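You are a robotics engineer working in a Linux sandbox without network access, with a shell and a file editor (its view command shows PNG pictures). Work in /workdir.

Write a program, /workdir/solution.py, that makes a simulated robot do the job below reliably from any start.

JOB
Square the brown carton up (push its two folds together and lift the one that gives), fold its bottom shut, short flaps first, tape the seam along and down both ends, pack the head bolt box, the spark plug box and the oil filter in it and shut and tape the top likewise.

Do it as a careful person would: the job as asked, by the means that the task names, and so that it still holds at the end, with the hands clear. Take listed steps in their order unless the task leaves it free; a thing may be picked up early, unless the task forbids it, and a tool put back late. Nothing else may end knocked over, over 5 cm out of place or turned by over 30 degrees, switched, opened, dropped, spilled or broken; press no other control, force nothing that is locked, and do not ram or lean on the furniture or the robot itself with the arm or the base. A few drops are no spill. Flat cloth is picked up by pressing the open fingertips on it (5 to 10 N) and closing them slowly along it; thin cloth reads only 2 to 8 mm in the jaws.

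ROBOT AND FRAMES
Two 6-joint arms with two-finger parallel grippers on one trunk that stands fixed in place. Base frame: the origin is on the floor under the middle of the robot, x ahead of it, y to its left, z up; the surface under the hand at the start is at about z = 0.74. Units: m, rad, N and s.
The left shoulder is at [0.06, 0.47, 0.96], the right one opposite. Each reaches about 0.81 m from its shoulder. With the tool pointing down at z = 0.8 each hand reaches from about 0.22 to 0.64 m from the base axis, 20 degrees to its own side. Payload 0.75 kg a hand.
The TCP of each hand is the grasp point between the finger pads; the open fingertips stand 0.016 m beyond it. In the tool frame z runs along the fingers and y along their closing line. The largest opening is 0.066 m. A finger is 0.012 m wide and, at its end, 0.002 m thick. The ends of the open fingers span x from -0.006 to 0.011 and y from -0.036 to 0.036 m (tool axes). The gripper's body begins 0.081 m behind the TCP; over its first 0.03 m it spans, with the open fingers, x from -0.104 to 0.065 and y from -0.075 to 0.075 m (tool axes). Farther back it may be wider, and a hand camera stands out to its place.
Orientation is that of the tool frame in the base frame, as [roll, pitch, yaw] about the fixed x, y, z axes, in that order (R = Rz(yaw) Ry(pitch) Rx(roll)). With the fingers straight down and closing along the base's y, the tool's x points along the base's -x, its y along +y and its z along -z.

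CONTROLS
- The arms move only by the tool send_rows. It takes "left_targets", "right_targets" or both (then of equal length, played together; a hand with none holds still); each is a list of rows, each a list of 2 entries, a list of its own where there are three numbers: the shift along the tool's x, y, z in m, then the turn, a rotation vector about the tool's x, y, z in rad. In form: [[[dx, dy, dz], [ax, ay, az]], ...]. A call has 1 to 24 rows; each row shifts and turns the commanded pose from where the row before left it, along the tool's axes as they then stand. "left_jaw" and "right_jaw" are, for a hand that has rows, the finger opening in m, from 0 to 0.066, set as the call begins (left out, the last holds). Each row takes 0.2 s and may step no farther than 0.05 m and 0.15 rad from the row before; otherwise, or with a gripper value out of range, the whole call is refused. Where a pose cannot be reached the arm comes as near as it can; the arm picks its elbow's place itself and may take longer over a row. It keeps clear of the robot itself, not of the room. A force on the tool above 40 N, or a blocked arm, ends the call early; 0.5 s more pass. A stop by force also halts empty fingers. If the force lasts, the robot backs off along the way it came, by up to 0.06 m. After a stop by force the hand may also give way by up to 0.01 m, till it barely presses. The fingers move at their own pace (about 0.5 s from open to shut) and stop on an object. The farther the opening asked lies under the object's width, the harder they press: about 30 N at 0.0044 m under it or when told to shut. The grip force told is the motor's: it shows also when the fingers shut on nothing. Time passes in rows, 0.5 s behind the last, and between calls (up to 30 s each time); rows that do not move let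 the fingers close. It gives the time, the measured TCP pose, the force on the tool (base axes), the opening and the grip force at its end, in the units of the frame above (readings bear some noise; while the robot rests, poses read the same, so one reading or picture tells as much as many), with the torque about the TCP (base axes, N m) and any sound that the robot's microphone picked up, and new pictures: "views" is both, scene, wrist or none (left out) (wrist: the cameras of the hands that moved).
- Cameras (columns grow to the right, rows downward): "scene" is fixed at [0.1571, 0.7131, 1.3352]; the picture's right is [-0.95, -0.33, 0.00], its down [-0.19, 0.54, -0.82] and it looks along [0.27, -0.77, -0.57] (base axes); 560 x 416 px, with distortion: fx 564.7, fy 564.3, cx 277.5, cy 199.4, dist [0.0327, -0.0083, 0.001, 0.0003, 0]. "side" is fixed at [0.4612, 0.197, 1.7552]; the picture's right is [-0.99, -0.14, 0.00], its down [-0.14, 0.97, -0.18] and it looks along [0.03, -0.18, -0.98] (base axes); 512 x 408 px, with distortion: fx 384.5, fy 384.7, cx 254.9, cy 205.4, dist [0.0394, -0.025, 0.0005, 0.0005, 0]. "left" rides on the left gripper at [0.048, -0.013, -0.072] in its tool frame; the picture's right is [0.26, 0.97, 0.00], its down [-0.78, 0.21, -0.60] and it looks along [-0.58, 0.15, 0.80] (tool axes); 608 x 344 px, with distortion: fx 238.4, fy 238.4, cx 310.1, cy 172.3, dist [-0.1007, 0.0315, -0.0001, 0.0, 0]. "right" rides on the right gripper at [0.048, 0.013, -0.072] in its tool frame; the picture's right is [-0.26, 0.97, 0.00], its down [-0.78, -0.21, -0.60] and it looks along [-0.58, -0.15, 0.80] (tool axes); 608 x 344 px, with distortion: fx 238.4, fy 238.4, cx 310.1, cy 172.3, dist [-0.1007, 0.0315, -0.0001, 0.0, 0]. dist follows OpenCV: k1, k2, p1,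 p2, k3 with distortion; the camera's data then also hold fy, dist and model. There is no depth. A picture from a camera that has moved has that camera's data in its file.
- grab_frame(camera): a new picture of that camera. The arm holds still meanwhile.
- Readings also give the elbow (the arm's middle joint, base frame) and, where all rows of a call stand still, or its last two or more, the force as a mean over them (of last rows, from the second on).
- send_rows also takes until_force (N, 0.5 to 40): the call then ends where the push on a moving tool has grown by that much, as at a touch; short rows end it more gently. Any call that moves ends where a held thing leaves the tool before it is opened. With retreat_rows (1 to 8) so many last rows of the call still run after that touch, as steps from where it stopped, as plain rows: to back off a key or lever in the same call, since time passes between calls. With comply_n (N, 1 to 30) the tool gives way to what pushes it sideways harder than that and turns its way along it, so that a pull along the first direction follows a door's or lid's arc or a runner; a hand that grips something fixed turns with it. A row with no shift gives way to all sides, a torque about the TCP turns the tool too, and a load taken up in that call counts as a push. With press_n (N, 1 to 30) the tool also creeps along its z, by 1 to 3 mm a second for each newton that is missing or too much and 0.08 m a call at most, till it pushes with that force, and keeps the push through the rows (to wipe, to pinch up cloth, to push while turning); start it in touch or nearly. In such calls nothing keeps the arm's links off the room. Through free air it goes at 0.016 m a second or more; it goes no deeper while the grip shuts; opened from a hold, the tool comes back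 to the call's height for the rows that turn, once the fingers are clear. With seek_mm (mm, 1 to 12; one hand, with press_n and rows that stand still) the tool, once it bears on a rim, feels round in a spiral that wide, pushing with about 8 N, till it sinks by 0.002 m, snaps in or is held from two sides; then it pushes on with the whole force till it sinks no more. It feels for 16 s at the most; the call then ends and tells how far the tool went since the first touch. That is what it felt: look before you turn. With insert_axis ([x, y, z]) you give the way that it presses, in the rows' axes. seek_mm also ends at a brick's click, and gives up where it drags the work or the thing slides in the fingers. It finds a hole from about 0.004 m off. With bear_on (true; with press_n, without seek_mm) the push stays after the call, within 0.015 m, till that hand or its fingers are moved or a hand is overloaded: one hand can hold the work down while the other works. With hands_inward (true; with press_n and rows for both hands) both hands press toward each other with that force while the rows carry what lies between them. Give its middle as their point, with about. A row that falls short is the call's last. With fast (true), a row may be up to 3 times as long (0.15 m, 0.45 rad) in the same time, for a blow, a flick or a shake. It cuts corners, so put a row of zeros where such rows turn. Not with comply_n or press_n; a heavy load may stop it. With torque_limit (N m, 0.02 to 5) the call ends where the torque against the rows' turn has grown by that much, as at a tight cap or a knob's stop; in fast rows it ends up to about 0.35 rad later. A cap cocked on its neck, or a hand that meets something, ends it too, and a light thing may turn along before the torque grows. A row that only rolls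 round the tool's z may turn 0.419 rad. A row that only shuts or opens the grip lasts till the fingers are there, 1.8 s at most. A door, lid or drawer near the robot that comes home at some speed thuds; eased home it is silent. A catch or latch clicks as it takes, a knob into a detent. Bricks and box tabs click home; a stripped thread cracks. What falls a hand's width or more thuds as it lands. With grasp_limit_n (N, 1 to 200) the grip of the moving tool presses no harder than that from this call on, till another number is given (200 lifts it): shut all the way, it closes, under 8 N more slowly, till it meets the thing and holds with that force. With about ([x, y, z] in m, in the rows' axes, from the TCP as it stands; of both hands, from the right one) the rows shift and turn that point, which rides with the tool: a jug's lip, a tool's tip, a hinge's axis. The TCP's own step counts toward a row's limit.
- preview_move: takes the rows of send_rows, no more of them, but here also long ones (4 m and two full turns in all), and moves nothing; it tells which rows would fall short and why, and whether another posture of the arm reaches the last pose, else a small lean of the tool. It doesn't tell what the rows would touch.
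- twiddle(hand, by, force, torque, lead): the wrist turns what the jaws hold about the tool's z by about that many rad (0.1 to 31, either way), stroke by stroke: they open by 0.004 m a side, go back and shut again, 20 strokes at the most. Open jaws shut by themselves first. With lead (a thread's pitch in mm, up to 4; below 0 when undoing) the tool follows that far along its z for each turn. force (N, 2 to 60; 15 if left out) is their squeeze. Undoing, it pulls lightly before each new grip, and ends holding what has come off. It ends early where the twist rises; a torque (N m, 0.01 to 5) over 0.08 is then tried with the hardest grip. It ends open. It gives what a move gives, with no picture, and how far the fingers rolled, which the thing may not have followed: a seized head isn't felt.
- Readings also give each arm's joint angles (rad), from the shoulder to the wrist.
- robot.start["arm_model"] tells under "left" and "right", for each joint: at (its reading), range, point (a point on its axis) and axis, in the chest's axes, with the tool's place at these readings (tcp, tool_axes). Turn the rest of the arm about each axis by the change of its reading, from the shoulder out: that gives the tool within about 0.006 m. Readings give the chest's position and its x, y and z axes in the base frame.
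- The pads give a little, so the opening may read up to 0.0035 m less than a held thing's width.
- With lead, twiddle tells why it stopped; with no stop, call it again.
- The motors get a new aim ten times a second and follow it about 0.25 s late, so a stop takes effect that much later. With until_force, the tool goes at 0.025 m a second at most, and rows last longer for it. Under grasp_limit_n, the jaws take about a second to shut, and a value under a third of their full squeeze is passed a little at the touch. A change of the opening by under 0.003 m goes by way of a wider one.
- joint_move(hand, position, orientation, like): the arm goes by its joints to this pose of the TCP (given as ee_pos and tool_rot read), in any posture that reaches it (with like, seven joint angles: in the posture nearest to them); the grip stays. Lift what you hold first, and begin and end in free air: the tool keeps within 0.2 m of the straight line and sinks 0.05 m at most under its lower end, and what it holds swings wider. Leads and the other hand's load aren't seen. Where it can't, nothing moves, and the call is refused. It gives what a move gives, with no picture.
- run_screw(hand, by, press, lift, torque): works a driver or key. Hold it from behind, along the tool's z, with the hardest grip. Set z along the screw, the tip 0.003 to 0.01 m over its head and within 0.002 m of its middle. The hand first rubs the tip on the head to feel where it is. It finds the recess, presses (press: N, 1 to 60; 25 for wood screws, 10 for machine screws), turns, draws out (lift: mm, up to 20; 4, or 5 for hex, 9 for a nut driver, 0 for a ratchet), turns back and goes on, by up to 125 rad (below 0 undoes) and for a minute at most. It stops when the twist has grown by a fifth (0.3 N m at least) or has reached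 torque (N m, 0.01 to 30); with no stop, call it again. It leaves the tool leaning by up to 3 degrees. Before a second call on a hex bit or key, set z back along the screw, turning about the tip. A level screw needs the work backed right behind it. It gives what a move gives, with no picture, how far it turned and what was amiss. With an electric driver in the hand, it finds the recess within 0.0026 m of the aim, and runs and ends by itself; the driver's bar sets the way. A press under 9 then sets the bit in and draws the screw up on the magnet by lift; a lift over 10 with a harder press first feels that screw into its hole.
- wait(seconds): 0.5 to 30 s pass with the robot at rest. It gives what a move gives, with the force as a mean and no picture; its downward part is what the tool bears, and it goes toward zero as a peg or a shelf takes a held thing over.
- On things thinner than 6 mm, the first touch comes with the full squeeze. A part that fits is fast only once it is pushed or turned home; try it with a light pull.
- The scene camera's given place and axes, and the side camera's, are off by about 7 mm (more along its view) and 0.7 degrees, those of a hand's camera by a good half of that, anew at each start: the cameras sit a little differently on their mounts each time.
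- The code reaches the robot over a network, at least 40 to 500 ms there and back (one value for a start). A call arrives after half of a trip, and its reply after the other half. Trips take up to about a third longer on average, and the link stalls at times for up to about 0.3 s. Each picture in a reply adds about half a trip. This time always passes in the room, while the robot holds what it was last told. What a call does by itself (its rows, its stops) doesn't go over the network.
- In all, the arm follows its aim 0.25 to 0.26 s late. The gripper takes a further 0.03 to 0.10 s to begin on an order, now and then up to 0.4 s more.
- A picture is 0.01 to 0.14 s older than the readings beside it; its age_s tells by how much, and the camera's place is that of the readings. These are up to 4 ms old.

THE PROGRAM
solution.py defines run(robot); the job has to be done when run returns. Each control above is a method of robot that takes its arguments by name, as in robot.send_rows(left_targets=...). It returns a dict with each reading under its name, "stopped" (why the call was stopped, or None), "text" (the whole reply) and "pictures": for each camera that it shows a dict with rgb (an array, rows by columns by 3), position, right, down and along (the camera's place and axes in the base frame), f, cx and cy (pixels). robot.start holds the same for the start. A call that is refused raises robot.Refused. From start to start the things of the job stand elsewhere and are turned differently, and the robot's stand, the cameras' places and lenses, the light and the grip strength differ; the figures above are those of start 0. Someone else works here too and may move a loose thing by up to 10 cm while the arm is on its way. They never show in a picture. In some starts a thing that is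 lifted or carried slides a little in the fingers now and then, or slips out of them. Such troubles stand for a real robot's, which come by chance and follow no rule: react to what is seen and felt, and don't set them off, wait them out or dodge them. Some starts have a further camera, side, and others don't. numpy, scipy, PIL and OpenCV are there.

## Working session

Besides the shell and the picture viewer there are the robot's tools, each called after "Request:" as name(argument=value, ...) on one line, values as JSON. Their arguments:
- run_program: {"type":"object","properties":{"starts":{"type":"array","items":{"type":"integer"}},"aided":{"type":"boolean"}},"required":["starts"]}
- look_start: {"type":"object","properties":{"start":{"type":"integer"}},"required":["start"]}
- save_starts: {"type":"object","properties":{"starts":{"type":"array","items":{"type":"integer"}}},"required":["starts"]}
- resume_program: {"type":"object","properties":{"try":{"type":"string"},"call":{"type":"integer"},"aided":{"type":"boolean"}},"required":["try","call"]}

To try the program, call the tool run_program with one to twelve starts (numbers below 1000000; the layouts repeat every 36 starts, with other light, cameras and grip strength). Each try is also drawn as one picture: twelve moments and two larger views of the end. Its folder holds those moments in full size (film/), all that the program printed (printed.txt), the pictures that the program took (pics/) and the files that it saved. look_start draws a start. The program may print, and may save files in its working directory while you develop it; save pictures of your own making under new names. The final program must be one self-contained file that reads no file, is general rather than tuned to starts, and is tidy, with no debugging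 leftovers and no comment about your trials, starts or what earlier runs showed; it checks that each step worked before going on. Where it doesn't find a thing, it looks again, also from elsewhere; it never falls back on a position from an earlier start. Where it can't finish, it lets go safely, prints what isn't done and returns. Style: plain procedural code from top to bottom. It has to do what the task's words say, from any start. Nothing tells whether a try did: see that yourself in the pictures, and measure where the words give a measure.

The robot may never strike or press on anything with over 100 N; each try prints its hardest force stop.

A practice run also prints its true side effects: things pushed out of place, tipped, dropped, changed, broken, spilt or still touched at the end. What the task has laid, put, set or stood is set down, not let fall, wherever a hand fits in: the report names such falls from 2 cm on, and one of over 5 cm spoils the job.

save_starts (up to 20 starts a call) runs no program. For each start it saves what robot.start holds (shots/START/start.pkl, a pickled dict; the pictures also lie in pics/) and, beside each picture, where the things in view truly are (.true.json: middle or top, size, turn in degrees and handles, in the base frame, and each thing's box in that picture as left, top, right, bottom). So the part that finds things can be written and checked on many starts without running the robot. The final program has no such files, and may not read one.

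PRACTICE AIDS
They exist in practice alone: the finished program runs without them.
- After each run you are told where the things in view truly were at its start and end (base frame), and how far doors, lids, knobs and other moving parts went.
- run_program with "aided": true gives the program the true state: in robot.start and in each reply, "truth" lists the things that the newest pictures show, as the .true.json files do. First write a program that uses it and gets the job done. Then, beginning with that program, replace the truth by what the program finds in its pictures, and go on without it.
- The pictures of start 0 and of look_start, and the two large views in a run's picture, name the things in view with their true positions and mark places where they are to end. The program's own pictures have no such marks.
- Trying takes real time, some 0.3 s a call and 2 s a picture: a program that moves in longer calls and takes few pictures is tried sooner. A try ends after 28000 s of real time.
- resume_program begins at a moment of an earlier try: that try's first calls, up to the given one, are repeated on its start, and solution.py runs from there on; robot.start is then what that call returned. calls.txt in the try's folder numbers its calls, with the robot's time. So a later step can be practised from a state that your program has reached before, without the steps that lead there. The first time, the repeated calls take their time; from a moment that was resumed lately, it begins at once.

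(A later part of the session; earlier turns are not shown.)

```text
truly, parts that move: brown carton left bottom flap turns from 90 (shut) to 0 (open) degrees: 0 at the start, 0 to 158.8 on the way, 89.7 at the end; brown carton front bottom flap turns from 90 (shut) to 0 (open) degrees: 0 at the start, 0 to 90.4 on the way, 90 at the end; brown carton left wall turns from 90 (shut) to 0 (open) degrees: 2 at the start, 2 to 135 on the way, 87.5 at the end; brown carton back bottom flap turns from 90 (shut) to 0 (open) degrees: 0 at the start, 0 to 90.4 on the way, 90 at the end; brown carton right bottom flap turns from 90 (shut) to 0 (open) degrees: -0 at the start, -0 to 164.7 on the way, 89.7 at the end; brown carton back wall turns from 90 (shut) to 0 (open) degrees: 178 at the start, 45 to 178 on the way, 92.5 at the end; brown carton left top flap turns from 90 (shut) to 0 (open) degrees: 0 at the start, 0 to 149.4 on the way, 91.6 at the end; brown carton right wall turns from 90 (shut) to 0 (open) degrees: 2 at the start, 2 to 135 on the way, 87.5 at the end
Trouble: a move was cut short: stopped in row 8 (right hand): the held thing left the tool; the commanded pose is now the measured one
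The head bolt box has slipped out of the fingers.
Trouble: the head bolt box has been moved
Trouble: the carton has been moved
The carton is packed and taped.

start 129: the program ran to its end; ended at 1694 s after 789 calls; force stops 0; side effects: none; picture: runs/084_start129/film.png
truly, at the start (base frame, m): brown carton middle [0.465, -0.21, 0.742], turned -98.0 degrees; head bolt box middle [0.413, 0.058, 0.763], turned 78.0 degrees; brown carton inside top [0.421, -0.204, 0.818], turned -98.0 degrees; spark plug box middle [0.491, 0.042, 0.761], turned 78.0 degrees; oil filter middle [0.568, 0.026, 0.775], turned 78.0 degrees; brown carton back wall middle [0.445, -0.359, 0.751], turned to 178.0 degrees (shut 90.0, open 0.0); brown carton back top flap middle [0.533, -0.37, 0.751], turned to 0.0 degrees (shut 90.0, open 0.0); brown carton back bottom flap middle [0.357, -0.347, 0.751], turned to 0.0 degrees (shut 90.0, open 0.0); order board middle [0.496, 0.041, 0.749], turned 78.0 degrees; red tape gun middle [0.448, -0.571, 0.769], turned 0.0 degrees; brown carton front top flap middle [0.553, -0.222, 0.742], turned to 0.0 degrees (shut 90.0, open 0.0); brown carton left wall middle [0.47, -0.175, 0.748], turned to 2.0 degrees (shut 90.0, open 0.0); brown carton left top flap middle [0.554, -0.187, 0.748], turned to 0.0 degrees (shut 90.0, open 0.0); brown carton front bottom flap middle [0.377, -0.198, 0.742], turned to 0.0 degrees (shut 90.0, open 0.0); brown carton left bottom flap middle [0.385, -0.164, 0.748], turned to 0.0 degrees (shut 90.0, open 0.0); leaflet middle [0.768, -0.251, 0.873], turned -90.0 degrees
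truly, at the end (base frame, m): brown carton middle [0.45, -0.108, 0.792], turned -43.0 degrees; head bolt box middle [0.433, -0.194, 0.762], turned -132.0 degrees; brown carton inside top [0.398, -0.164, 0.748], turned -43.0 degrees; spark plug box middle [0.359, -0.178, 0.759], turned 138.0 degrees; oil filter middle [0.411, -0.14, 0.77], turned -98.0 degrees; brown carton back top flap middle [0.376, -0.197, 0.843], turned to 90.3 degrees (shut 90.0, open 0.0); brown carton right top flap middle [0.453, -0.218, 0.836], turned to 95.2 degrees (shut 90.0, open 0.0); brown carton back wall middle [0.35, -0.225, 0.792], turned to 92.5 degrees (shut 90.0, open 0.0); brown carton right wall middle [0.482, -0.243, 0.792], turned to 87.5 degrees (shut 90.0, open 0.0); red tape gun middle [0.449, -0.574, 0.769], turned 6.0 degrees; brown carton front top flap middle [0.424, -0.136, 0.843], turned to 90.4 degrees (shut 90.0, open 0.0); brown carton left top flap middle [0.347, -0.115, 0.835], turned to 95.6 degrees (shut 90.0, open 0.0); brown carton back bottom flap middle [0.376, -0.197, 0.742], turned to 90.0 degrees (shut 90.0, open 0.0); brown carton left wall middle [0.318, -0.091, 0.792], turned to 87.5 degrees (shut 90.0, open 0.0); brown carton front bottom flap middle [0.424, -0.136, 0.742], turned to 90.0 degrees (shut 90.0, open 0.0); brown carton left bottom flap middle [0.347, -0.115, 0.745], turned to 89.7 degrees (shut 90.0, open 0.0)
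truly, parts that move: brown carton back wall turns from 90 (shut) to 0 (open) degrees: 178 at the start, 45 to 178 on the way, 92.5 at the end; brown carton back top flap turns from 90 (shut) to 0 (open) degrees: 0 at the start, -117.2 to 90.5 on the way, 90.3 at the end; brown carton back bottom flap turns from 90 (shut) to 0 (open) degrees: 0 at the start, 0 to 90.5 on the way, 90 at the end; brown carton front top flap turns from 90 (shut) to 0 (open) degrees: 0 at the start, -2.3 to 90.5 on the way, 90.4 at the end; brown carton left wall turns from 90 (shut) to 0 (open) degrees: 2 at the start, 2 to 135.1 on the way, 87.5 at the end; brown carton left top flap turns from 90 (shut) to 0 (open) degrees: 0 at the start, 0 to 157.2 on the way, 95.6 at the end; brown carton front bottom flap turns from 90 (shut) to 0 (open) degrees: 0 at the start, 0 to 90.5 on the way, 90 at the end; brown carton left bottom flap turns from 90 (shut) to 0 (open) degrees: 0 at the start, 0 to 157.8 on the way, 89.7 at the end
The carton is packed and taped.

start 131: the program ran to its end; ended at 1538 s after 703 calls; force stops 0; side effects: none; picture: runs/084_start131/film.png
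truly, at the start (base frame, m): brown carton middle [0.442, -0.194, 0.742], turned -84.0 degrees; head bolt box middle [0.382, 0.18, 0.763], turned 19.0 degrees; brown carton inside top [0.398, -0.198, 0.818], turned -84.0 degrees; spark plug box middle [0.409, 0.105, 0.761], turned 19.0 degrees; oil filter middle [0.435, 0.03, 0.775], turned 19.0 degrees; order board middle [0.41, 0.1, 0.749], turned 19.0 degrees; brown carton left bottom flap middle [0.354, -0.167, 0.748], turned to 0.0 degrees (shut 90.0, open 0.0); brown carton left wall middle [0.439, -0.159, 0.748], turned to 2.0 degrees (shut 90.0, open 0.0); brown carton front bottom flap middle [0.354, -0.202, 0.742], turned to 0.0 degrees (shut 90.0, open 0.0); brown carton back bottom flap middle [0.368, -0.352, 0.751], turned to 0.0 degrees (shut 90.0, open 0.0); brown carton left top flap middle [0.523, -0.151, 0.748], turned to 0.0 degrees (shut 90.0, open 0.0); brown carton back wall middle [0.457, -0.343, 0.751], turned to 178.0 degrees (shut 90.0, open 0.0); brown carton front top flap middle [0.531, -0.185, 0.742], turned to 0.0 degrees (shut 90.0, open 0.0); brown carton back top flap middle [0.545, -0.334, 0.751], turned to 0.0 degrees (shut 90.0, open 0.0); leaflet middle [0.748, -0.121, 0.873], turned -101.0 degrees
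truly, at the end (base frame, m): brown carton middle [0.432, -0.114, 0.792], turned -44.0 degrees; head bolt box middle [0.414, -0.199, 0.762], turned -133.0 degrees; brown carton inside top [0.379, -0.17, 0.748], turned -44.0 degrees; spark plug box middle [0.339, -0.182, 0.759], turned 137.0 degrees; oil filter middle [0.391, -0.147, 0.77], turned 69.0 degrees; brown carton back top flap middle [0.356, -0.202, 0.843], turned to 90.3 degrees (shut 90.0, open 0.0); brown carton right top flap middle [0.433, -0.224, 0.835], turned to 96.4 degrees (shut 90.0, open 0.0); brown carton back wall middle [0.33, -0.229, 0.792], turned to 92.4 degrees (shut 90.0, open 0.0); brown carton right wall middle [0.462, -0.249, 0.792], turned to 87.6 degrees (shut 90.0, open 0.0); red tape gun middle [0.444, -0.564, 0.769], turned -10.0 degrees; brown carton front top flap middle [0.405, -0.142, 0.843], turned to 90.5 degrees (shut 90.0, open 0.0); brown carton left top flap middle [0.328, -0.12, 0.834], turned to 97.8 degrees (shut 90.0, open 0.0); brown carton back bottom flap middle [0.356, -0.202, 0.742], turned to 90.0 degrees (shut 90.0, open 0.0); brown carton left wall middle [0.3, -0.095, 0.792], turned to 87.6 degrees (shut 90.0, open 0.0); brown carton front bottom flap middle [0.405, -0.142, 0.742], turned to 90.0 degrees (shut 90.0, open 0.0); brown carton left bottom flap middle [0.328, -0.12, 0.745], turned to 89.7 degrees (shut 90.0, open 0.0)
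truly, parts that move: brown carton left bottom flap turns from 90 (shut) to 0 (open) degrees: 0 at the start, 0 to 163.4 on the way, 89.7 at the end; brown carton left wall turns from 90 (shut) to 0 (open) degrees: 2 at the start, 2 to 135.1 on the way, 87.6 at the end; brown carton front bottom flap turns from 90 (shut) to 0 (open) degrees: 0 at the start, 0 to 90.6 on the way, 90 at the end; brown carton back bottom flap turns from 90 (shut) to 0 (open) degrees: 0 at the start, 0 to 90.5 on the way, 90 at the end; brown carton left top flap turns from 90 (shut) to 0 (open) degrees: 0 at the start, 0 to 160.6 on the way, 97.8 at the end; brown carton back wall turns from 90 (shut) to 0 (open) degrees: 178 at the start, 45 to 178 on the way, 92.4 at the end; brown carton front top flap turns from 90 (shut) to 0 (open) degrees: 0 at the start, -1.2 to 90.5 on the way, 90.5 at the end; brown carton back top flap turns from 90 (shut) to 0 (open) degrees: 0 at the start, -96.9 to 90.5 on the way, 90.3 at the end
Trouble: a move was cut short: out of reach
Trouble: a move was cut short: out of reach
The carton is packed and taped.

start 132: the program ran to its end; ended at 1410 s after 711 calls; force stops 0; side effects: none; picture: runs/084_start132/film.png
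truly, at the start (base frame, m): brown carton middle [0.418, -0.036, 0.742], turned -90.0 degrees; head bolt box middle [0.532, 0.33, 0.763], turned -78.0 degrees; brown carton inside top [0.373, -0.036, 0.818], turned -90.0 degrees; spark plug box middle [0.454, 0.313, 0.761], turned -78.0 degrees; oil filter middle [0.376, 0.297, 0.775], turned -78.0 degrees; brown carton left bottom flap middle [0.333, -0.001, 0.748], turned to 0.0 degrees (shut 90.0, open 0.0); brown carton front bottom flap middle [0.329, -0.036, 0.742], turned to 0.0 degrees (shut 90.0, open 0.0); brown carton left wall middle [0.418, -0.001, 0.748], turned to 2.0 degrees (shut 90.0, open 0.0); order board middle [0.449, 0.312, 0.749], turned -78.0 degrees; brown carton back bottom flap middle [0.329, -0.186, 0.751], turned to 0.0 degrees (shut 90.0, open 0.0); brown carton back wall middle [0.418, -0.186, 0.751], turned to 178.0 degrees (shut 90.0, open 0.0); brown carton right bottom flap middle [0.333, -0.221, 0.744], turned to -0.0 degrees (shut 90.0, open 0.0); brown carton left top flap middle [0.503, -0.001, 0.748], turned to 0.0 degrees (shut 90.0, open 0.0); brown carton front top flap middle [0.507, -0.036, 0.742], turned to 0.0 degrees (shut 90.0, open 0.0); brown carton right wall middle [0.418, -0.221, 0.744], turned to 2.0 degrees (shut 90.0, open 0.0); brown carton back top flap middle [0.507, -0.186, 0.751], turned to 0.0 degrees (shut 90.0, open 0.0)
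truly, at the end (base frame, m): brown carton middle [0.44, -0.113, 0.792], turned -42.0 degrees; head bolt box middle [0.425, -0.199, 0.762], turned -130.0 degrees; brown carton inside top [0.389, -0.17, 0.748], turned -42.0 degrees; spark plug box middle [0.346, -0.182, 0.76], turned -42.0 degrees; oil filter middle [0.397, -0.144, 0.772], turned -33.0 degrees; brown carton back top flap middle [0.368, -0.203, 0.843], turned to 90.4 degrees (shut 90.0, open 0.0); brown carton right top flap middle [0.445, -0.223, 0.834], turned to 97.3 degrees (shut 90.0, open 0.0); red tape gun middle [0.454, -0.424, 0.769], turned -15.0 degrees; brown carton back wall middle [0.342, -0.231, 0.792], turned to 92.5 degrees (shut 90.0, open 0.0); brown carton right wall middle [0.475, -0.247, 0.792], turned to 87.5 degrees (shut 90.0, open 0.0); order board middle [0.449, 0.312, 0.749], turned -78.0 degrees; brown carton front top flap middle [0.415, -0.141, 0.843], turned to 90.4 degrees (shut 90.0, open 0.0); brown carton left top flap middle [0.337, -0.122, 0.838], turned to 91.7 degrees (shut 90.0, open 0.0); brown carton back bottom flap middle [0.368, -0.203, 0.742], turned to 90.0 degrees (shut 90.0, open 0.0); brown carton left wall middle [0.308, -0.098, 0.792], turned to 87.5 degrees (shut 90.0, open 0.0); brown carton front bottom flap middle [0.415, -0.141, 0.742], turned to 90.0 degrees (shut 90.0, open 0.0)
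truly, parts that move: brown carton left bottom flap turns from 90 (shut) to 0 (open) degrees: 0 at the start, 0 to 156.2 on the way, 89.7 at the end; brown carton front bottom flap turns from 90 (shut) to 0 (open) degrees: 0 at the start, 0 to 90.4 on the way, 90 at the end; brown carton left wall turns from 90 (shut) to 0 (open) degrees: 2 at the start, 2 to 135 on the way, 87.5 at the end; brown carton back bottom flap turns from 90 (shut) to 0 (open) degrees: 0 at the start, 0 to 90.4 on the way, 90 at the end; brown carton back wall turns from 90 (shut) to 0 (open) degrees: 178 at the start, 45 to 178 on the way, 92.5 at the end; brown carton right bottom flap turns from 90 (shut) to 0 (open) degrees: -0 at the start, -0 to 155.5 on the way, 89.7 at the end; brown carton left top flap turns from 90 (shut) to 0 (open) degrees: 0 at the start, 0 to 149.4 on the way, 91.7 at the end; brown carton front top flap turns from 90 (shut) to 0 (open) degrees: 0 at the start, -2.1 to 90.4 on the way, 90.4 at the end
The carton is packed and taped.

start 133: the program ran to its end; ended at 1806 s after 840 calls; force stops 4, the hardest at 40 N; side effects: none; picture: runs/084_start133/film.png
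truly, at the start (base frame, m): brown carton middle [0.424, -0.214, 0.742], turned -81.0 degrees; head bolt box middle [0.521, 0.086, 0.763], turned -162.0 degrees; brown carton inside top [0.38, -0.221, 0.818], turned -81.0 degrees; spark plug box middle [0.497, 0.162, 0.761], turned -162.0 degrees; oil filter middle [0.472, 0.237, 0.775], turned -162.0 degrees; brown carton left wall middle [0.419, -0.179, 0.748], turned to 2.0 degrees (shut 90.0, open 0.0); brown carton left bottom flap middle [0.335, -0.192, 0.748], turned to 0.0 degrees (shut 90.0, open 0.0); brown carton front bottom flap middle [0.336, -0.227, 0.742], turned to 0.0 degrees (shut 90.0, open 0.0); brown carton left top flap middle [0.503, -0.167, 0.748], turned to 0.0 degrees (shut 90.0, open 0.0); brown carton front top flap middle [0.512, -0.201, 0.742], turned to 0.0 degrees (shut 90.0, open 0.0); brown carton back wall middle [0.446, -0.362, 0.751], turned to 178.0 degrees (shut 90.0, open 0.0); brown carton back bottom flap middle [0.358, -0.376, 0.751], turned to 0.0 degrees (shut 90.0, open 0.0); brown carton back top flap middle [0.534, -0.349, 0.751], turned to 0.0 degrees (shut 90.0, open 0.0); order board middle [0.495, 0.167, 0.749], turned -162.0 degrees; leaflet middle [0.762, -0.12, 0.873], turned -95.0 degrees; red tape gun middle [0.394, -0.619, 0.769], turned 6.0 degrees
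truly, at the end (base frame, m): brown carton middle [0.46, -0.11, 0.792], turned -43.0 degrees; head bolt box middle [0.444, -0.198, 0.762], turned -132.0 degrees; brown carton inside top [0.408, -0.167, 0.748], turned -43.0 degrees; spark plug box middle [0.369, -0.182, 0.759], turned 139.0 degrees; oil filter middle [0.421, -0.148, 0.77], turned -162.0 degrees; brown carton back top flap middle [0.386, -0.199, 0.843], turned to 90.3 degrees (shut 90.0, open 0.0); brown carton right top flap middle [0.463, -0.22, 0.834], turned to 97.9 degrees (shut 90.0, open 0.0); brown carton back wall middle [0.36, -0.227, 0.792], turned to 92.5 degrees (shut 90.0, open 0.0); brown carton right wall middle [0.492, -0.244, 0.792], turned to 87.5 degrees (shut 90.0, open 0.0); red tape gun middle [0.398, -0.621, 0.769], turned 7.0 degrees; brown carton front top flap middle [0.434, -0.138, 0.843], turned to 90.5 degrees (shut 90.0, open 0.0); brown carton left top flap middle [0.356, -0.118, 0.835], turned to 96.7 degrees (shut 90.0, open 0.0); brown carton back bottom flap middle [0.386, -0.199, 0.742], turned to 90.0 degrees (shut 90.0, open 0.0); brown carton left wall middle [0.327, -0.093, 0.792], turned to 87.5 degrees (shut 90.0, open 0.0); brown carton left bottom flap middle [0.357, -0.118, 0.745], turned to 89.7 degrees (shut 90.0, open 0.0); brown carton front bottom flap middle [0.434, -0.138, 0.742], turned to 90.0 degrees (shut 90.0, open 0.0)
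truly, parts that move: brown carton left wall turns from 90 (shut) to 0 (open) degrees: 2 at the start, 2 to 135 on the way, 87.5 at the end; brown carton left bottom flap turns from 90 (shut) to 0 (open) degrees: 0 at the start, 0 to 161.7 on the way, 89.7 at the end; brown carton front bottom flap turns from 90 (shut) to 0 (open) degrees: 0 at the start, 0 to 90.5 on the way, 90 at the end; brown carton left top flap turns from 90 (shut) to 0 (open) degrees: 0 at the start, 0 to 161.1 on the way, 96.7 at the end; brown carton front top flap turns from 90 (shut) to 0 (open) degrees: 0 at the start, -2.4 to 90.5 on the way, 90.5 at the end; brown carton back wall turns from 90 (shut) to 0 (open) degrees: 178 at the start, 45 to 178 on the way, 92.5 at the end; brown carton back bottom flap turns from 90 (shut) to 0 (open) degrees: 0 at the start, 0 to 90.5 on the way, 90 at the end; brown carton back top flap turns from 90 (shut) to 0 (open) degrees: 0 at the start, -119.8 to 90.5 on the way, 90.3 at the end
Trouble: a move was cut short: stopped in row 7 (right hand): the force on the tool passed its limit at 40 N (the readings are from after the stop); the commanded pose is now the measured one
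Trouble: a move was cut short: stopped in row 7 (right hand): the force on the tool passed its limit at 40 N (the readings are from after the stop); the commanded pose is now the measured one
Trouble: a move was cut short: stopped in row 7 (right hand): the force on the tool passed its limit at 40 N (the readings are from after the stop); the commanded pose is now the measured one
Trouble: a move was cut short: stopped in row 6 (right hand): the force on the tool passed its limit at 40 N (the readings are from after the stop); the commanded pose is now the measured one
The carton is packed and taped.

start 135: the program ran to its end; ended at 1469 s after 699 calls; force stops 0; side effects: none; picture: runs/084_start135/film.png
truly, at the start (base frame, m): brown carton middle [0.418, -0.086, 0.742], turned -90.0 degrees; head bolt box middle [0.524, 0.121, 0.763], turned -158.0 degrees; brown carton inside top [0.373, -0.086, 0.818], turned -90.0 degrees; spark plug box middle [0.495, 0.195, 0.761], turned -158.0 degrees; oil filter middle [0.466, 0.269, 0.775], turned -158.0 degrees; brown carton left bottom flap middle [0.333, -0.051, 0.748], turned to 0.0 degrees (shut 90.0, open 0.0); brown carton front bottom flap middle [0.329, -0.086, 0.742], turned to 0.0 degrees (shut 90.0, open 0.0); brown carton back bottom flap middle [0.329, -0.236, 0.751], turned to 0.0 degrees (shut 90.0, open 0.0); brown carton left wall middle [0.418, -0.051, 0.748], turned to 2.0 degrees (shut 90.0, open 0.0); brown carton right bottom flap middle [0.333, -0.271, 0.744], turned to -0.0 degrees (shut 90.0, open 0.0); brown carton back wall middle [0.418, -0.236, 0.751], turned to 178.0 degrees (shut 90.0, open 0.0); order board middle [0.493, 0.2, 0.749], turned -158.0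 degrees; brown carton right wall middle [0.418, -0.271, 0.744], turned to 2.0 degrees (shut 90.0, open 0.0); brown carton left top flap middle [0.503, -0.051, 0.748], turned to 0.0 degrees (shut 90.0, open 0.0); brown carton front top flap middle [0.507, -0.086, 0.742], turned to 0.0 degrees (shut 90.0, open 0.0); brown carton back top flap middle [0.507, -0.236, 0.751], turned to 0.0 degrees (shut 90.0, open 0.0)
truly, at the end (base frame, m): brown carton middle [0.443, -0.112, 0.792], turned -44.0 degrees; head bolt box middle [0.423, -0.2, 0.762], turned -133.0 degrees; brown carton inside top [0.389, -0.167, 0.748], turned -44.0 degrees; spark plug box middle [0.351, -0.18, 0.759], turned 138.0 degrees; oil filter middle [0.405, -0.139, 0.77], turned 21.0 degrees; brown carton back top flap middle [0.367, -0.199, 0.843], turned to 90.3 degrees (shut 90.0, open 0.0); brown carton right top flap middle [0.444, -0.222, 0.835], turned to 96.5 degrees (shut 90.0, open 0.0); red tape gun middle [0.452, -0.471, 0.769], turned 15.0 degrees; brown carton back wall middle [0.341, -0.227, 0.792], turned to 92.5 degrees (shut 90.0, open 0.0); brown carton right wall middle [0.472, -0.247, 0.792], turned to 87.5 degrees (shut 90.0, open 0.0); brown carton front top flap middle [0.416, -0.139, 0.843], turned to 90.5 degrees (shut 90.0, open 0.0); brown carton left top flap middle [0.34, -0.117, 0.835], turned to 96.0 degrees (shut 90.0, open 0.0); brown carton back bottom flap middle [0.367, -0.199, 0.742], turned to 90.0 degrees (shut 90.0, open 0.0); order board middle [0.493, 0.2, 0.749], turned -158.0 degrees; brown carton left wall middle [0.311, -0.092, 0.792], turned to 87.5 degrees (shut 90.0, open 0.0); brown carton front bottom flap middle [0.416, -0.139, 0.742], turned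 to 90.0 degrees (shut 90.0, open 0.0)
truly, parts that move: brown carton left bottom flap turns from 90 (shut) to 0 (open) degrees: 0 at the start, 0 to 155.2 on the way, 89.7 at the end; brown carton front bottom flap turns from 90 (shut) to 0 (open) degrees: 0 at the start, 0 to 90.4 on the way, 90 at the end; brown carton back bottom flap turns from 90 (shut) to 0 (open) degrees: 0 at the start, 0 to 90.6 on the way, 90 at the end; brown carton left wall turns from 90 (shut) to 0 (open) degrees: 2 at the start, 2 to 135 on the way, 87.5 at the end; brown carton right bottom flap turns from 90 (shut) to 0 (open) degrees: -0 at the start, -0 to 162.7 on the way, 89.7 at the end; brown carton back wall turns from 90 (shut) to 0 (open) degrees: 178 at the start, 45 to 178 on the way, 92.5 at the end; brown carton right wall turns from 90 (shut) to 0 (open) degrees: 2 at the start, 2 to 135 on the way, 87.5 at the end; brown carton left top flap turns from 90 (shut) to 0 (open) degrees: 0 at the start, 0 to 157.9 on the way, 96 at the end
The carton is packed and taped.

start 137: the program ran to its end; ended at 1521 s after 736 calls; force stops 1, the hardest at 42 N; side effects: none; picture: runs/084_start137/film.png
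truly, at the start (base frame, m): brown carton middle [0.4, -0.038, 0.742], turned -83.0 degrees; head bolt box middle [0.496, 0.368, 0.763], turned 2.0 degrees; brown carton inside top [0.356, -0.043, 0.818], turned -83.0 degrees; spark plug box middle [0.499, 0.288, 0.761], turned 2.0 degrees; oil filter middle [0.502, 0.209, 0.775], turned 2.0 degrees; brown carton front bottom flap middle [0.312, -0.049, 0.742], turned to 0.0 degrees (shut 90.0, open 0.0); brown carton left bottom flap middle [0.311, -0.014, 0.748], turned to 0.0 degrees (shut 90.0, open 0.0); brown carton left wall middle [0.395, -0.003, 0.748], turned to 2.0 degrees (shut 90.0, open 0.0); brown carton back bottom flap middle [0.331, -0.198, 0.751], turned to 0.0 degrees (shut 90.0, open 0.0); brown carton back wall middle [0.419, -0.186, 0.751], turned to 178.0 degrees (shut 90.0, open 0.0); brown carton left top flap middle [0.48, 0.008, 0.748], turned to 0.0 degrees (shut 90.0, open 0.0); brown carton front top flap middle [0.488, -0.026, 0.742], turned to 0.0 degrees (shut 90.0, open 0.0); brown carton back top flap middle [0.507, -0.175, 0.751], turned to 0.0 degrees (shut 90.0, open 0.0); order board middle [0.499, 0.283, 0.749], turned 2.0 degrees; red tape gun middle [0.439, -0.371, 0.769], turned 9.0 degrees
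truly, at the end (base frame, m): brown carton middle [0.464, -0.095, 0.792], turned -45.0 degrees; head bolt box middle [0.436, -0.182, 0.762], turned -134.0 degrees; brown carton inside top [0.41, -0.149, 0.748], turned -45.0 degrees; spark plug box middle [0.366, -0.157, 0.76], turned -44.0 degrees; oil filter middle [0.422, -0.123, 0.772], turned 87.0 degrees; red tape gun middle [0.446, -0.372, 0.769], turned -7.0 degrees; brown carton back top flap middle [0.388, -0.181, 0.843], turned to 90.3 degrees (shut 90.0, open 0.0); brown carton right top flap middle [0.464, -0.205, 0.835], turned to 96.1 degrees (shut 90.0, open 0.0); brown carton back wall middle [0.361, -0.208, 0.792], turned to 92.5 degrees (shut 90.0, open 0.0); brown carton right wall middle [0.492, -0.23, 0.792], turned to 87.5 degrees (shut 90.0, open 0.0); brown carton front top flap middle [0.438, -0.122, 0.843], turned to 90.4 degrees (shut 90.0, open 0.0); order board middle [0.499, 0.283, 0.749], turned 2.0 degrees; brown carton left top flap middle [0.361, -0.099, 0.838], turned to 91.4 degrees (shut 90.0, open 0.0); brown carton back bottom flap middle [0.388, -0.181, 0.742], turned to 90.0 degrees (shut 90.0, open 0.0); brown carton left wall middle [0.333, -0.073, 0.792], turned to 87.5 degrees (shut 90.0, open 0.0); brown carton front bottom flap middle [0.438, -0.122, 0.742], turned to 90.0 degrees (shut 90.0, open 0.0)
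truly, parts that move: brown carton front bottom flap turns from 90 (shut) to 0 (open) degrees: 0 at the start, 0 to 90.5 on the way, 90 at the end; brown carton left bottom flap turns from 90 (shut) to 0 (open) degrees: 0 at the start, 0 to 159.9 on the way, 89.7 at the end; brown carton left wall turns from 90 (shut) to 0 (open) degrees: 2 at the start, 2 to 135 on the way, 87.5 at the end; brown carton back bottom flap turns from 90 (shut) to 0 (open) degrees: 0 at the start, 0 to 90.5 on the way, 90 at the end; brown carton back wall turns from 90 (shut) to 0 (open) degrees: 178 at the start, 45 to 178 on the way, 92.5 at the end; brown carton left top flap turns from 90 (shut) to 0 (open) degrees: 0 at the start, 0 to 149.4 on the way, 91.4 at the end; brown carton front top flap turns from 90 (shut) to 0 (open) degrees: 0 at the start, -2.2 to 90.4 on the way, 90.4 at the end; brown carton back top flap turns from 90 (shut) to 0 (open) degrees: 0 at the start, -115.6 to 90.5 on the way, 90.3 at the end
Trouble: a move was cut short: stopped in row 8 (right hand): the force on the tool passed its limit at 42 N (the readings are from after the stop); the commanded pose is now the measured one
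The carton is packed and taped.

start 138: the program ran to its end; ended at 1445 s after 711 calls; force stops 0; side effects: none; picture: runs/084_start138/film.png
truly, at the start (base frame, m): brown carton middle [0.438, -0.08, 0.742], turned -82.0 degrees; head bolt box middle [0.584, 0.196, 0.763], turned -158.0 degrees; brown carton inside top [0.394, -0.086, 0.818], turned -82.0 degrees; spark plug box middle [0.554, 0.27, 0.761], turned -158.0 degrees; oil filter middle [0.524, 0.344, 0.775], turned -158.0 degrees; order board middle [0.552, 0.275, 0.749], turned -158.0 degrees; brown carton left bottom flap middle [0.349, -0.057, 0.748], turned to 0.0 degrees (shut 90.0, open 0.0); brown carton front bottom flap middle [0.35, -0.092, 0.742], turned to 0.0 degrees (shut 90.0, open 0.0); brown carton left wall middle [0.433, -0.045, 0.748], turned to 2.0 degrees (shut 90.0, open 0.0); brown carton back bottom flap middle [0.371, -0.241, 0.751], turned to 0.0 degrees (shut 90.0, open 0.0); brown carton right bottom flap middle [0.38, -0.275, 0.744], turned to -0.0 degrees (shut 90.0, open 0.0); brown carton back wall middle [0.459, -0.228, 0.751], turned to 178.0 degrees (shut 90.0, open 0.0); brown carton left top flap middle [0.517, -0.033, 0.748], turned to 0.0 degrees (shut 90.0, open 0.0); brown carton front top flap middle [0.526, -0.068, 0.742], turned to 0.0 degrees (shut 90.0, open 0.0); brown carton right wall middle [0.464, -0.263, 0.744], turned to 2.0 degrees (shut 90.0, open 0.0); brown carton back top flap middle [0.547, -0.216, 0.751], turned to 0.0 degrees (shut 90.0, open 0.0)
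truly, at the end (base frame, m): brown carton middle [0.447, -0.109, 0.792], turned -44.0 degrees; head bolt box middle [0.429, -0.197, 0.762], turned -133.0 degrees; brown carton inside top [0.393, -0.164, 0.748], turned -44.0 degrees; spark plug box middle [0.355, -0.177, 0.759], turned -44.0 degrees; oil filter middle [0.416, -0.139, 0.77], turned -160.0 degrees; brown carton back top flap middle [0.371, -0.196, 0.843], turned to 90.3 degrees (shut 90.0, open 0.0); brown carton right top flap middle [0.448, -0.218, 0.836], turned to 94.3 degrees (shut 90.0, open 0.0); brown carton back wall middle [0.344, -0.223, 0.792], turned to 92.4 degrees (shut 90.0, open 0.0); brown carton right wall middle [0.476, -0.244, 0.792], turned to 87.6 degrees (shut 90.0, open 0.0); brown carton front top flap middle [0.42, -0.136, 0.843], turned to 90.5 degrees (shut 90.0, open 0.0); red tape gun middle [0.54, -0.42, 0.769], turned 16.0 degrees; brown carton left top flap middle [0.343, -0.114, 0.835], turned to 95.9 degrees (shut 90.0, open 0.0); brown carton back bottom flap middle [0.371, -0.196, 0.742], turned to 90.0 degrees (shut 90.0, open 0.0); order board middle [0.552, 0.275, 0.749], turned -158.0 degrees; brown carton left wall middle [0.315, -0.088, 0.792], turned to 87.6 degrees (shut 90.0, open 0.0); brown carton front bottom flap middle [0.42, -0.136, 0.742], turned to 90.0 degrees (shut 90.0, open 0.0)
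truly, parts that move: brown carton left bottom flap turns from 90 (shut) to 0 (open) degrees: 0 at the start, 0 to 160.7 on the way, 89.7 at the end; brown carton front bottom flap turns from 90 (shut) to 0 (open) degrees: 0 at the start, 0 to 90.5 on the way, 90 at the end; brown carton left wall turns from 90 (shut) to 0 (open) degrees: 2 at the start, 2 to 135 on the way, 87.6 at the end; brown carton back bottom flap turns from 90 (shut) to 0 (open) degrees: 0 at the start, 0 to 90.5 on the way, 90 at the end; brown carton right bottom flap turns from 90 (shut) to 0 (open) degrees: -0 at the start, -0 to 162.5 on the way, 89.7 at the end; brown carton back wall turns from 90 (shut) to 0 (open) degrees: 178 at the start, 45 to 178 on the way, 92.4 at the end; brown carton left top flap turns from 90 (shut) to 0 (open) degrees: 0 at the start, 0 to 159.3 on the way, 95.9 at the end; brown carton front top flap turns from 90 (shut) to 0 (open) degrees: 0 at the start, -1.5 to 90.5 on the way, 90.5 at the end
The carton is packed and taped.

start 139: the program ran to its end; ended at 1478 s after 717 calls; force stops 0; side effects: none; picture: runs/084_start139/film.png
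truly, at the start (base frame, m): brown carton middle [0.471, -0.13, 0.742], turned -67.0 degrees; head bolt box middle [0.376, 0.186, 0.763], turned 111.0 degrees; brown carton inside top [0.43, -0.148, 0.818], turned -67.0 degrees; spark plug box middle [0.451, 0.214, 0.761], turned 111.0 degrees; oil filter middle [0.525, 0.243, 0.775], turned 111.0 degrees; order board middle [0.455, 0.216, 0.749], turned 111.0 degrees; brown carton left bottom flap middle [0.379, -0.131, 0.748], turned to 0.0 degrees (shut 90.0, open 0.0); brown carton front bottom flap middle [0.389, -0.165, 0.742], turned to 0.0 degrees (shut 90.0, open 0.0); brown carton left wall middle [0.457, -0.098, 0.748], turned to 2.0 degrees (shut 90.0, open 0.0); brown carton back bottom flap middle [0.447, -0.303, 0.751], turned to 0.0 degrees (shut 90.0, open 0.0); brown carton left top flap middle [0.536, -0.065, 0.748], turned to 0.0 degrees (shut 90.0, open 0.0); brown carton front top flap middle [0.553, -0.096, 0.742], turned to 0.0 degrees (shut 90.0, open 0.0); brown carton back wall middle [0.529, -0.269, 0.751], turned to 178.0 degrees (shut 90.0, open 0.0); brown carton right bottom flap middle [0.464, -0.334, 0.744], turned to -0.0 degrees (shut 90.0, open 0.0); brown carton right wall middle [0.543, -0.301, 0.744], turned to 2.0 degrees (shut 90.0, open 0.0); brown carton back top flap middle [0.611, -0.234, 0.751], turned to 0.0 degrees (shut 90.0, open 0.0)
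truly, at the end (base frame, m): brown carton middle [0.442, -0.122, 0.792], turned -47.0 degrees; head bolt box middle [0.421, -0.207, 0.762], turned -137.0 degrees; brown carton inside top [0.386, -0.174, 0.748], turned -47.0 degrees; spark plug box middle [0.346, -0.185, 0.759], turned -45.0 degrees; oil filter middle [0.399, -0.149, 0.771], turned 14.0 degrees; brown carton back top flap middle [0.362, -0.205, 0.843], turned to 90.3 degrees (shut 90.0, open 0.0); brown carton right top flap middle [0.437, -0.231, 0.836], turned to 94.3 degrees (shut 90.0, open 0.0); brown carton back wall middle [0.334, -0.231, 0.792], turned to 92.5 degrees (shut 90.0, open 0.0); brown carton right wall middle [0.464, -0.258, 0.792], turned to 87.5 degrees (shut 90.0, open 0.0); brown carton front top flap middle [0.414, -0.148, 0.843], turned to 90.4 degrees (shut 90.0, open 0.0); brown carton left top flap middle [0.339, -0.121, 0.836], turned to 94.0 degrees (shut 90.0, open 0.0); red tape gun middle [0.538, -0.486, 0.769], turned -24.0 degrees; brown carton back bottom flap middle [0.362, -0.205, 0.742], turned to 90.0 degrees (shut 90.0, open 0.0); order board middle [0.456, 0.216, 0.749], turned 111.0 degrees; brown carton left wall middle [0.312, -0.095, 0.792], turned to 87.5 degrees (shut 90.0, open 0.0); brown carton front bottom flap middle [0.414, -0.148, 0.742], turned to 90.0 degrees (shut 90.0, open 0.0)
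truly, parts that move: brown carton left bottom flap turns from 90 (shut) to 0 (open) degrees: 0 at the start, 0 to 160.7 on the way, 89.7 at the end; brown carton front bottom flap turns from 90 (shut) to 0 (open) degrees: 0 at the start, 0 to 90.5 on the way, 90 at the end; brown carton left wall turns from 90 (shut) to 0 (open) degrees: 2 at the start, 2 to 135 on the way, 87.5 at the end; brown carton back bottom flap turns from 90 (shut) to 0 (open) degrees: 0 at the start, 0 to 90.5 on the way, 90 at the end; brown carton left top flap turns from 90 (shut) to 0 (open) degrees: 0 at the start, 0 to 158 on the way, 94 at the end; brown carton front top flap turns from 90 (shut) to 0 (open) degrees: 0 at the start, -1.1 to 90.4 on the way, 90.4 at the end; brown carton back wall turns from 90 (shut) to 0 (open) degrees: 178 at the start, 45 to 178 on the way, 92.5 at the end; brown carton right bottom flap turns from 90 (shut) to 0 (open) degrees: -0 at the start, -0 to 157.6 on the way, 89.7 at the end
The carton is packed and taped.

start 141: the program ran to its end; ended at 1525 s after 700 calls; force stops 1, the hardest at 40 N; side effects: none; picture: runs/084_start141/film.png
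truly, at the start (base frame, m): head bolt box middle [0.478, 0.268, 0.763], turned 45.0 degrees; brown carton inside top [0.484, -0.123, 0.818], turned -106.0 degrees; spark plug box middle [0.534, 0.211, 0.761], turned 45.0 degrees; oil filter middle [0.59, 0.155, 0.775], turned 45.0 degrees; brown carton back bottom flap middle [0.4, -0.255, 0.751], turned to 0.0 degrees (shut 90.0, open 0.0); brown carton front bottom flap middle [0.441, -0.111, 0.742], turned to 0.0 degrees (shut 90.0, open 0.0); brown carton left bottom flap middle [0.455, -0.078, 0.748], turned to 0.0 degrees (shut 90.0, open 0.0); brown carton right bottom flap middle [0.394, -0.289, 0.744], turned to -0.0 degrees (shut 90.0, open 0.0); order board middle [0.538, 0.208, 0.749], turned 45.0 degrees; brown carton back wall middle [0.485, -0.279, 0.751], turned to 178.0 degrees (shut 90.0, open 0.0); brown carton left wall middle [0.536, -0.102, 0.748], turned to 2.0 degrees (shut 90.0, open 0.0); brown carton right wall middle [0.475, -0.313, 0.744], turned to 2.0 degrees (shut 90.0, open 0.0); brown carton back top flap middle [0.57, -0.304, 0.751], turned to 0.0 degrees (shut 90.0, open 0.0); brown carton front top flap middle [0.612, -0.16, 0.742], turned to 0.0 degrees (shut 90.0, open 0.0); brown carton left top flap middle [0.618, -0.125, 0.748], turned to 0.0 degrees (shut 90.0, open 0.0); brown carton right top flap middle [0.557, -0.337, 0.744], turned to -0.0 degrees (shut 90.0, open 0.0)
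truly, at the end (base frame, m): brown carton middle [0.458, -0.073, 0.792], turned -41.0 degrees; head bolt box middle [0.444, -0.161, 0.762], turned -131.0 degrees; brown carton inside top [0.408, -0.131, 0.748], turned -41.0 degrees; spark plug box middle [0.364, -0.143, 0.76], turned 139.0 degrees; oil filter middle [0.42, -0.101, 0.772], turned 134.0 degrees; brown carton back top flap middle [0.387, -0.164, 0.843], turned to 90.4 degrees (shut 90.0, open 0.0); brown carton back wall middle [0.362, -0.193, 0.792], turned to 92.5 degrees (shut 90.0, open 0.0); brown carton right top flap middle [0.465, -0.183, 0.833], turned to 98.8 degrees (shut 90.0, open 0.0); brown carton right wall middle [0.494, -0.207, 0.792], turned to 87.5 degrees (shut 90.0, open 0.0); red tape gun middle [0.571, -0.488, 0.769], turned 14.0 degrees; brown carton front top flap middle [0.433, -0.102, 0.843], turned to 90.4 degrees (shut 90.0, open 0.0); brown carton left top flap middle [0.356, -0.083, 0.838], turned to 92.0 degrees (shut 90.0, open 0.0); brown carton back bottom flap middle [0.387, -0.164, 0.742], turned to 90.0 degrees (shut 90.0, open 0.0); order board middle [0.538, 0.208, 0.749], turned 45.0 degrees; brown carton left wall middle [0.326, -0.059, 0.792], turned to 87.5 degrees (shut 90.0, open 0.0)
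truly, parts that move: brown carton back bottom flap turns from 90 (shut) to 0 (open) degrees: 0 at the start, 0 to 90.5 on the way, 90 at the end; brown carton front bottom flap turns from 90 (shut) to 0 (open) degrees: 0 at the start, 0 to 90.6 on the way, 90 at the end; brown carton left bottom flap turns from 90 (shut) to 0 (open) degrees: 0 at the start, 0 to 167.8 on the way, 89.7 at the end; brown carton right bottom flap turns from 90 (shut) to 0 (open) degrees: -0 at the start, -0 to 165.1 on the way, 89.7 at the end; brown carton back wall turns from 90 (shut) to 0 (open) degrees: 178 at the start, 45 to 178 on the way, 92.5 at the end; brown carton left wall turns from 90 (shut) to 0 (open) degrees: 2 at the start, 2 to 135 on the way, 87.5 at the end; brown carton right wall turns from 90 (shut) to 0 (open) degrees: 2 at the start, 2 to 135 on the way, 87.5 at the end; brown carton back top flap turns from 90 (shut) to 0 (open) degrees: 0 at the start, -116.5 to 90.5 on the way, 90.4 at the end
Trouble: a move was cut short: stopped in row 4 (right hand): the force on the tool passed its limit at 40 N (the readings are from after the stop); the commanded pose is now the measured one
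The carton is packed and taped.
```

```bash
cd /workdir; ls runs/084_start108 runs/084_start108/film; ls runs/084_start108/pics | grep png | tr '\n' ' '; sed -n 1,5p runs/084_start108/calls.txt | cut -c1-200; python3 -c "
from PIL import Image; print(Image.open('runs/084_start108/film.png').size)"; sed -n '/^def tape_seam/,$p' src/h_tape.py; cat src/j_job.py
```

```text
runs/084_start108:
calls.txt
film
film.png
pics
printed.txt
solution.py

runs/084_start108/film:
00_0s.png
01_76s.png
02_175s.png
03_317s.png
04_511s.png
05_626s.png
06_825s.png
07_1097s.png
08_1213s.png
09_1328s.png
10_1404s.png
11_1459s.png
000_left.png 000_right.png 000_scene.png 000_side.png 004_scene.png 006_left.png 010_right.png 014_left.png 021_left.png 024_left.png 031_left.png 037_left.png 041_left.png 049_right.png 052_right.png 058_right.png 063_right.png 066_right.png 068_right.png 076_right.png 080_left.png 082_left.png 085_right.png 087_right.png 097_left.png 098_right.png 099_scene.png 126_left.png 128_right.png 129_scene.png 137_left.png 138_right.png 139_scene.png 152_left.png 154_right.png 155_scene.png 164_left.png 165_right.png 166_scene.png 177_left.png 179_right.png 180_scene.png 188_left.png 189_right.png 190_scene.png 206_left.png 208_right.png 209_scene.png 213_left.png 214_right.png 215_scene.png 232_left.png 234_right.png 235_scene.png 237_right.png 240_right.png 250_left.png 251_scene.png 252_right.png 257_left.png 258_scene.png 276_scene.png 277_right.png 288_scene.png 289_right.png 293_scene.png 294_right.png 304_right.png 306_left.png 308_right.png 309_scene.png 311_left.png 313_right.png 322_left.png 323_right.png 324_scene.png 336_left.png 338_right.png 339_scene.png 345_left.png 346_right.png 347_scene.png 363_left.png 365_right.png 366_scene.png 374_left.png 375_right.png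 376_scene.png 386_left.png 388_right.png 389_scene.png 391_left.png 400_left.png 422_right.png 427_right.png 452_left.png 457_left.png 477_right.png 479_right.png 486_right.png 510_left.png 517_left.png 538_right.png 542_right.png 571_left.png 572_right.png 573_scene.png 577_left.png 579_right.png 580_scene.png 585_left.png 586_right.png 587_scene.png 595_left.png 597_right.png 598_scene.png 605_left.png 606_right.png 607_scene.png 619_left.png 621_right.png 622_scene.png 626_left.png 627_right.png 628_scene.png 650_left.png 652_right.png 653_scene.png 655_right.png 658_right.png 670_left.png 671_scene.png 672_right.png 677_left.png 678_scene.png 695_scene.png 696_right.png 708_scene.png 709_right.png 713_scene.png 714_right.png 724_right.png 726_left.png 728_right.png 729_scene.png 731_left.png 733_right.png 1 2.9 s send_rows
2 6.3 s send_rows
3 6.5 s grab_frame
4 10.4 s send_rows
5 10.6 s grab_frame
(1280, 1000)
def tape_seam():
    if JOB['upper'][2:].min() > 62 and tape_is_on():
        return
    for _ in range(3):
        if JOB['upper'][2:].min() < 40:
            fold_long_flaps()
        bring_carton([taping_mark], TAPING_PLACE)
        dbg_mark('longs%d' % DEV['step'])
        take_gun()
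        dbg_mark('gun%d' % DEV['step'])
        lay_tape()
        dbg_mark('tape%d' % DEV['step'])
        put_gun_back()
        find_standing()
        if tape_is_on():
            return
    if JOB['upper'][2:].min() < 80:
        raise RuntimeError('the tape does not hold the flaps')
    print('In doubt: the flaps are taped shut, but the tape is not seen down both ends.')


# ---------------------------------------------------------------- the job

def shut_and_tape():
    if not JOB.get('short flaps down'):
        fold_short_flaps()
        if JOB['upper'][:2].min() < 75:
            fold_short_flaps()
        JOB['short flaps down'] = True
    tape_seam()
    JOB['short flaps down'] = False


def let_go():
    """After trouble: puts down what the hands hold and draws them clear."""
    stand_still(HANDS)
    for hand in HANDS:
        held = ARM[hand]['busy']
        if held == 'tape gun' and opening(hand) > 0.01:
            put_gun_back()
        elif held in GOODS and opening(hand) > 0.01:
            take_part_back(hand)
        elif held == 'tape gun':
            print('The tape gun has slipped out of the fingers.')
            note_thing(held, resting(held, *place_of(where(hand) @ gun_in_hand(JOB['held']))))
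            JOB['gun fell'] = True
        elif held in GOODS:
            print('The %s has slipped out of the fingers.' % held)
            note_thing(held, resting(held, *place_of(where(hand))))
        elif opening(hand) > ARM[hand]['jaw'] + 0.002 or 0 < ARM[hand]['jaw'] < 0.02:
            set_jaws({hand: min(opening(hand) + 0.03, WIDE)})
        ARM[hand].update(busy=None, load=np.zeros((0, 4)))
        withdraw(hand)


def attempt(step, *arguments):
    """Does a step, and after trouble looks at the carton anew and goes on with it. Says whether it was done."""
    for tried in range(10):
        try:
            if tried:
                let_go()
            if tried and 'near edge' in JOB:
                find_tube() if 'tube' in JOB else find_standing()
            step(*arguments)
            return True
        except Exception as trouble:
            print('Trouble:', trouble)
            dbg('TROUBLE', traceback.format_exc())
    return False


STEPS = [('find the things', survey),
         ('square the carton up', square_up),
         ('stand it up', stand_up),
         ('shut and tape its bottom', shut_and_tape),
         ('turn it over', turn_over),
         ('open its top', make_ready_for_packing),
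         *[('pack the ' + name, pack, name) for name in GOODS],
         ('shut and tape its top', shut_and_tape)]


def run(robot):
    start_arms(robot)
    dbg_resume(robot)
    for number, (_, *step) in enumerate(STEPS):
        if not attempt(*step):
            print('Not done:', ', '.join(words for words, *_ in STEPS[number:]))
            break
        dbg_mark('s%d' % DEV['step']); DEV['step'] += 1
    else:
        print('The carton is packed and taped.')
    try:
        let_go()
        for hand in HANDS:
            park(hand)
    except Exception as trouble:
        print('The hands stay where they are:', trouble)
    dbg_end()
```

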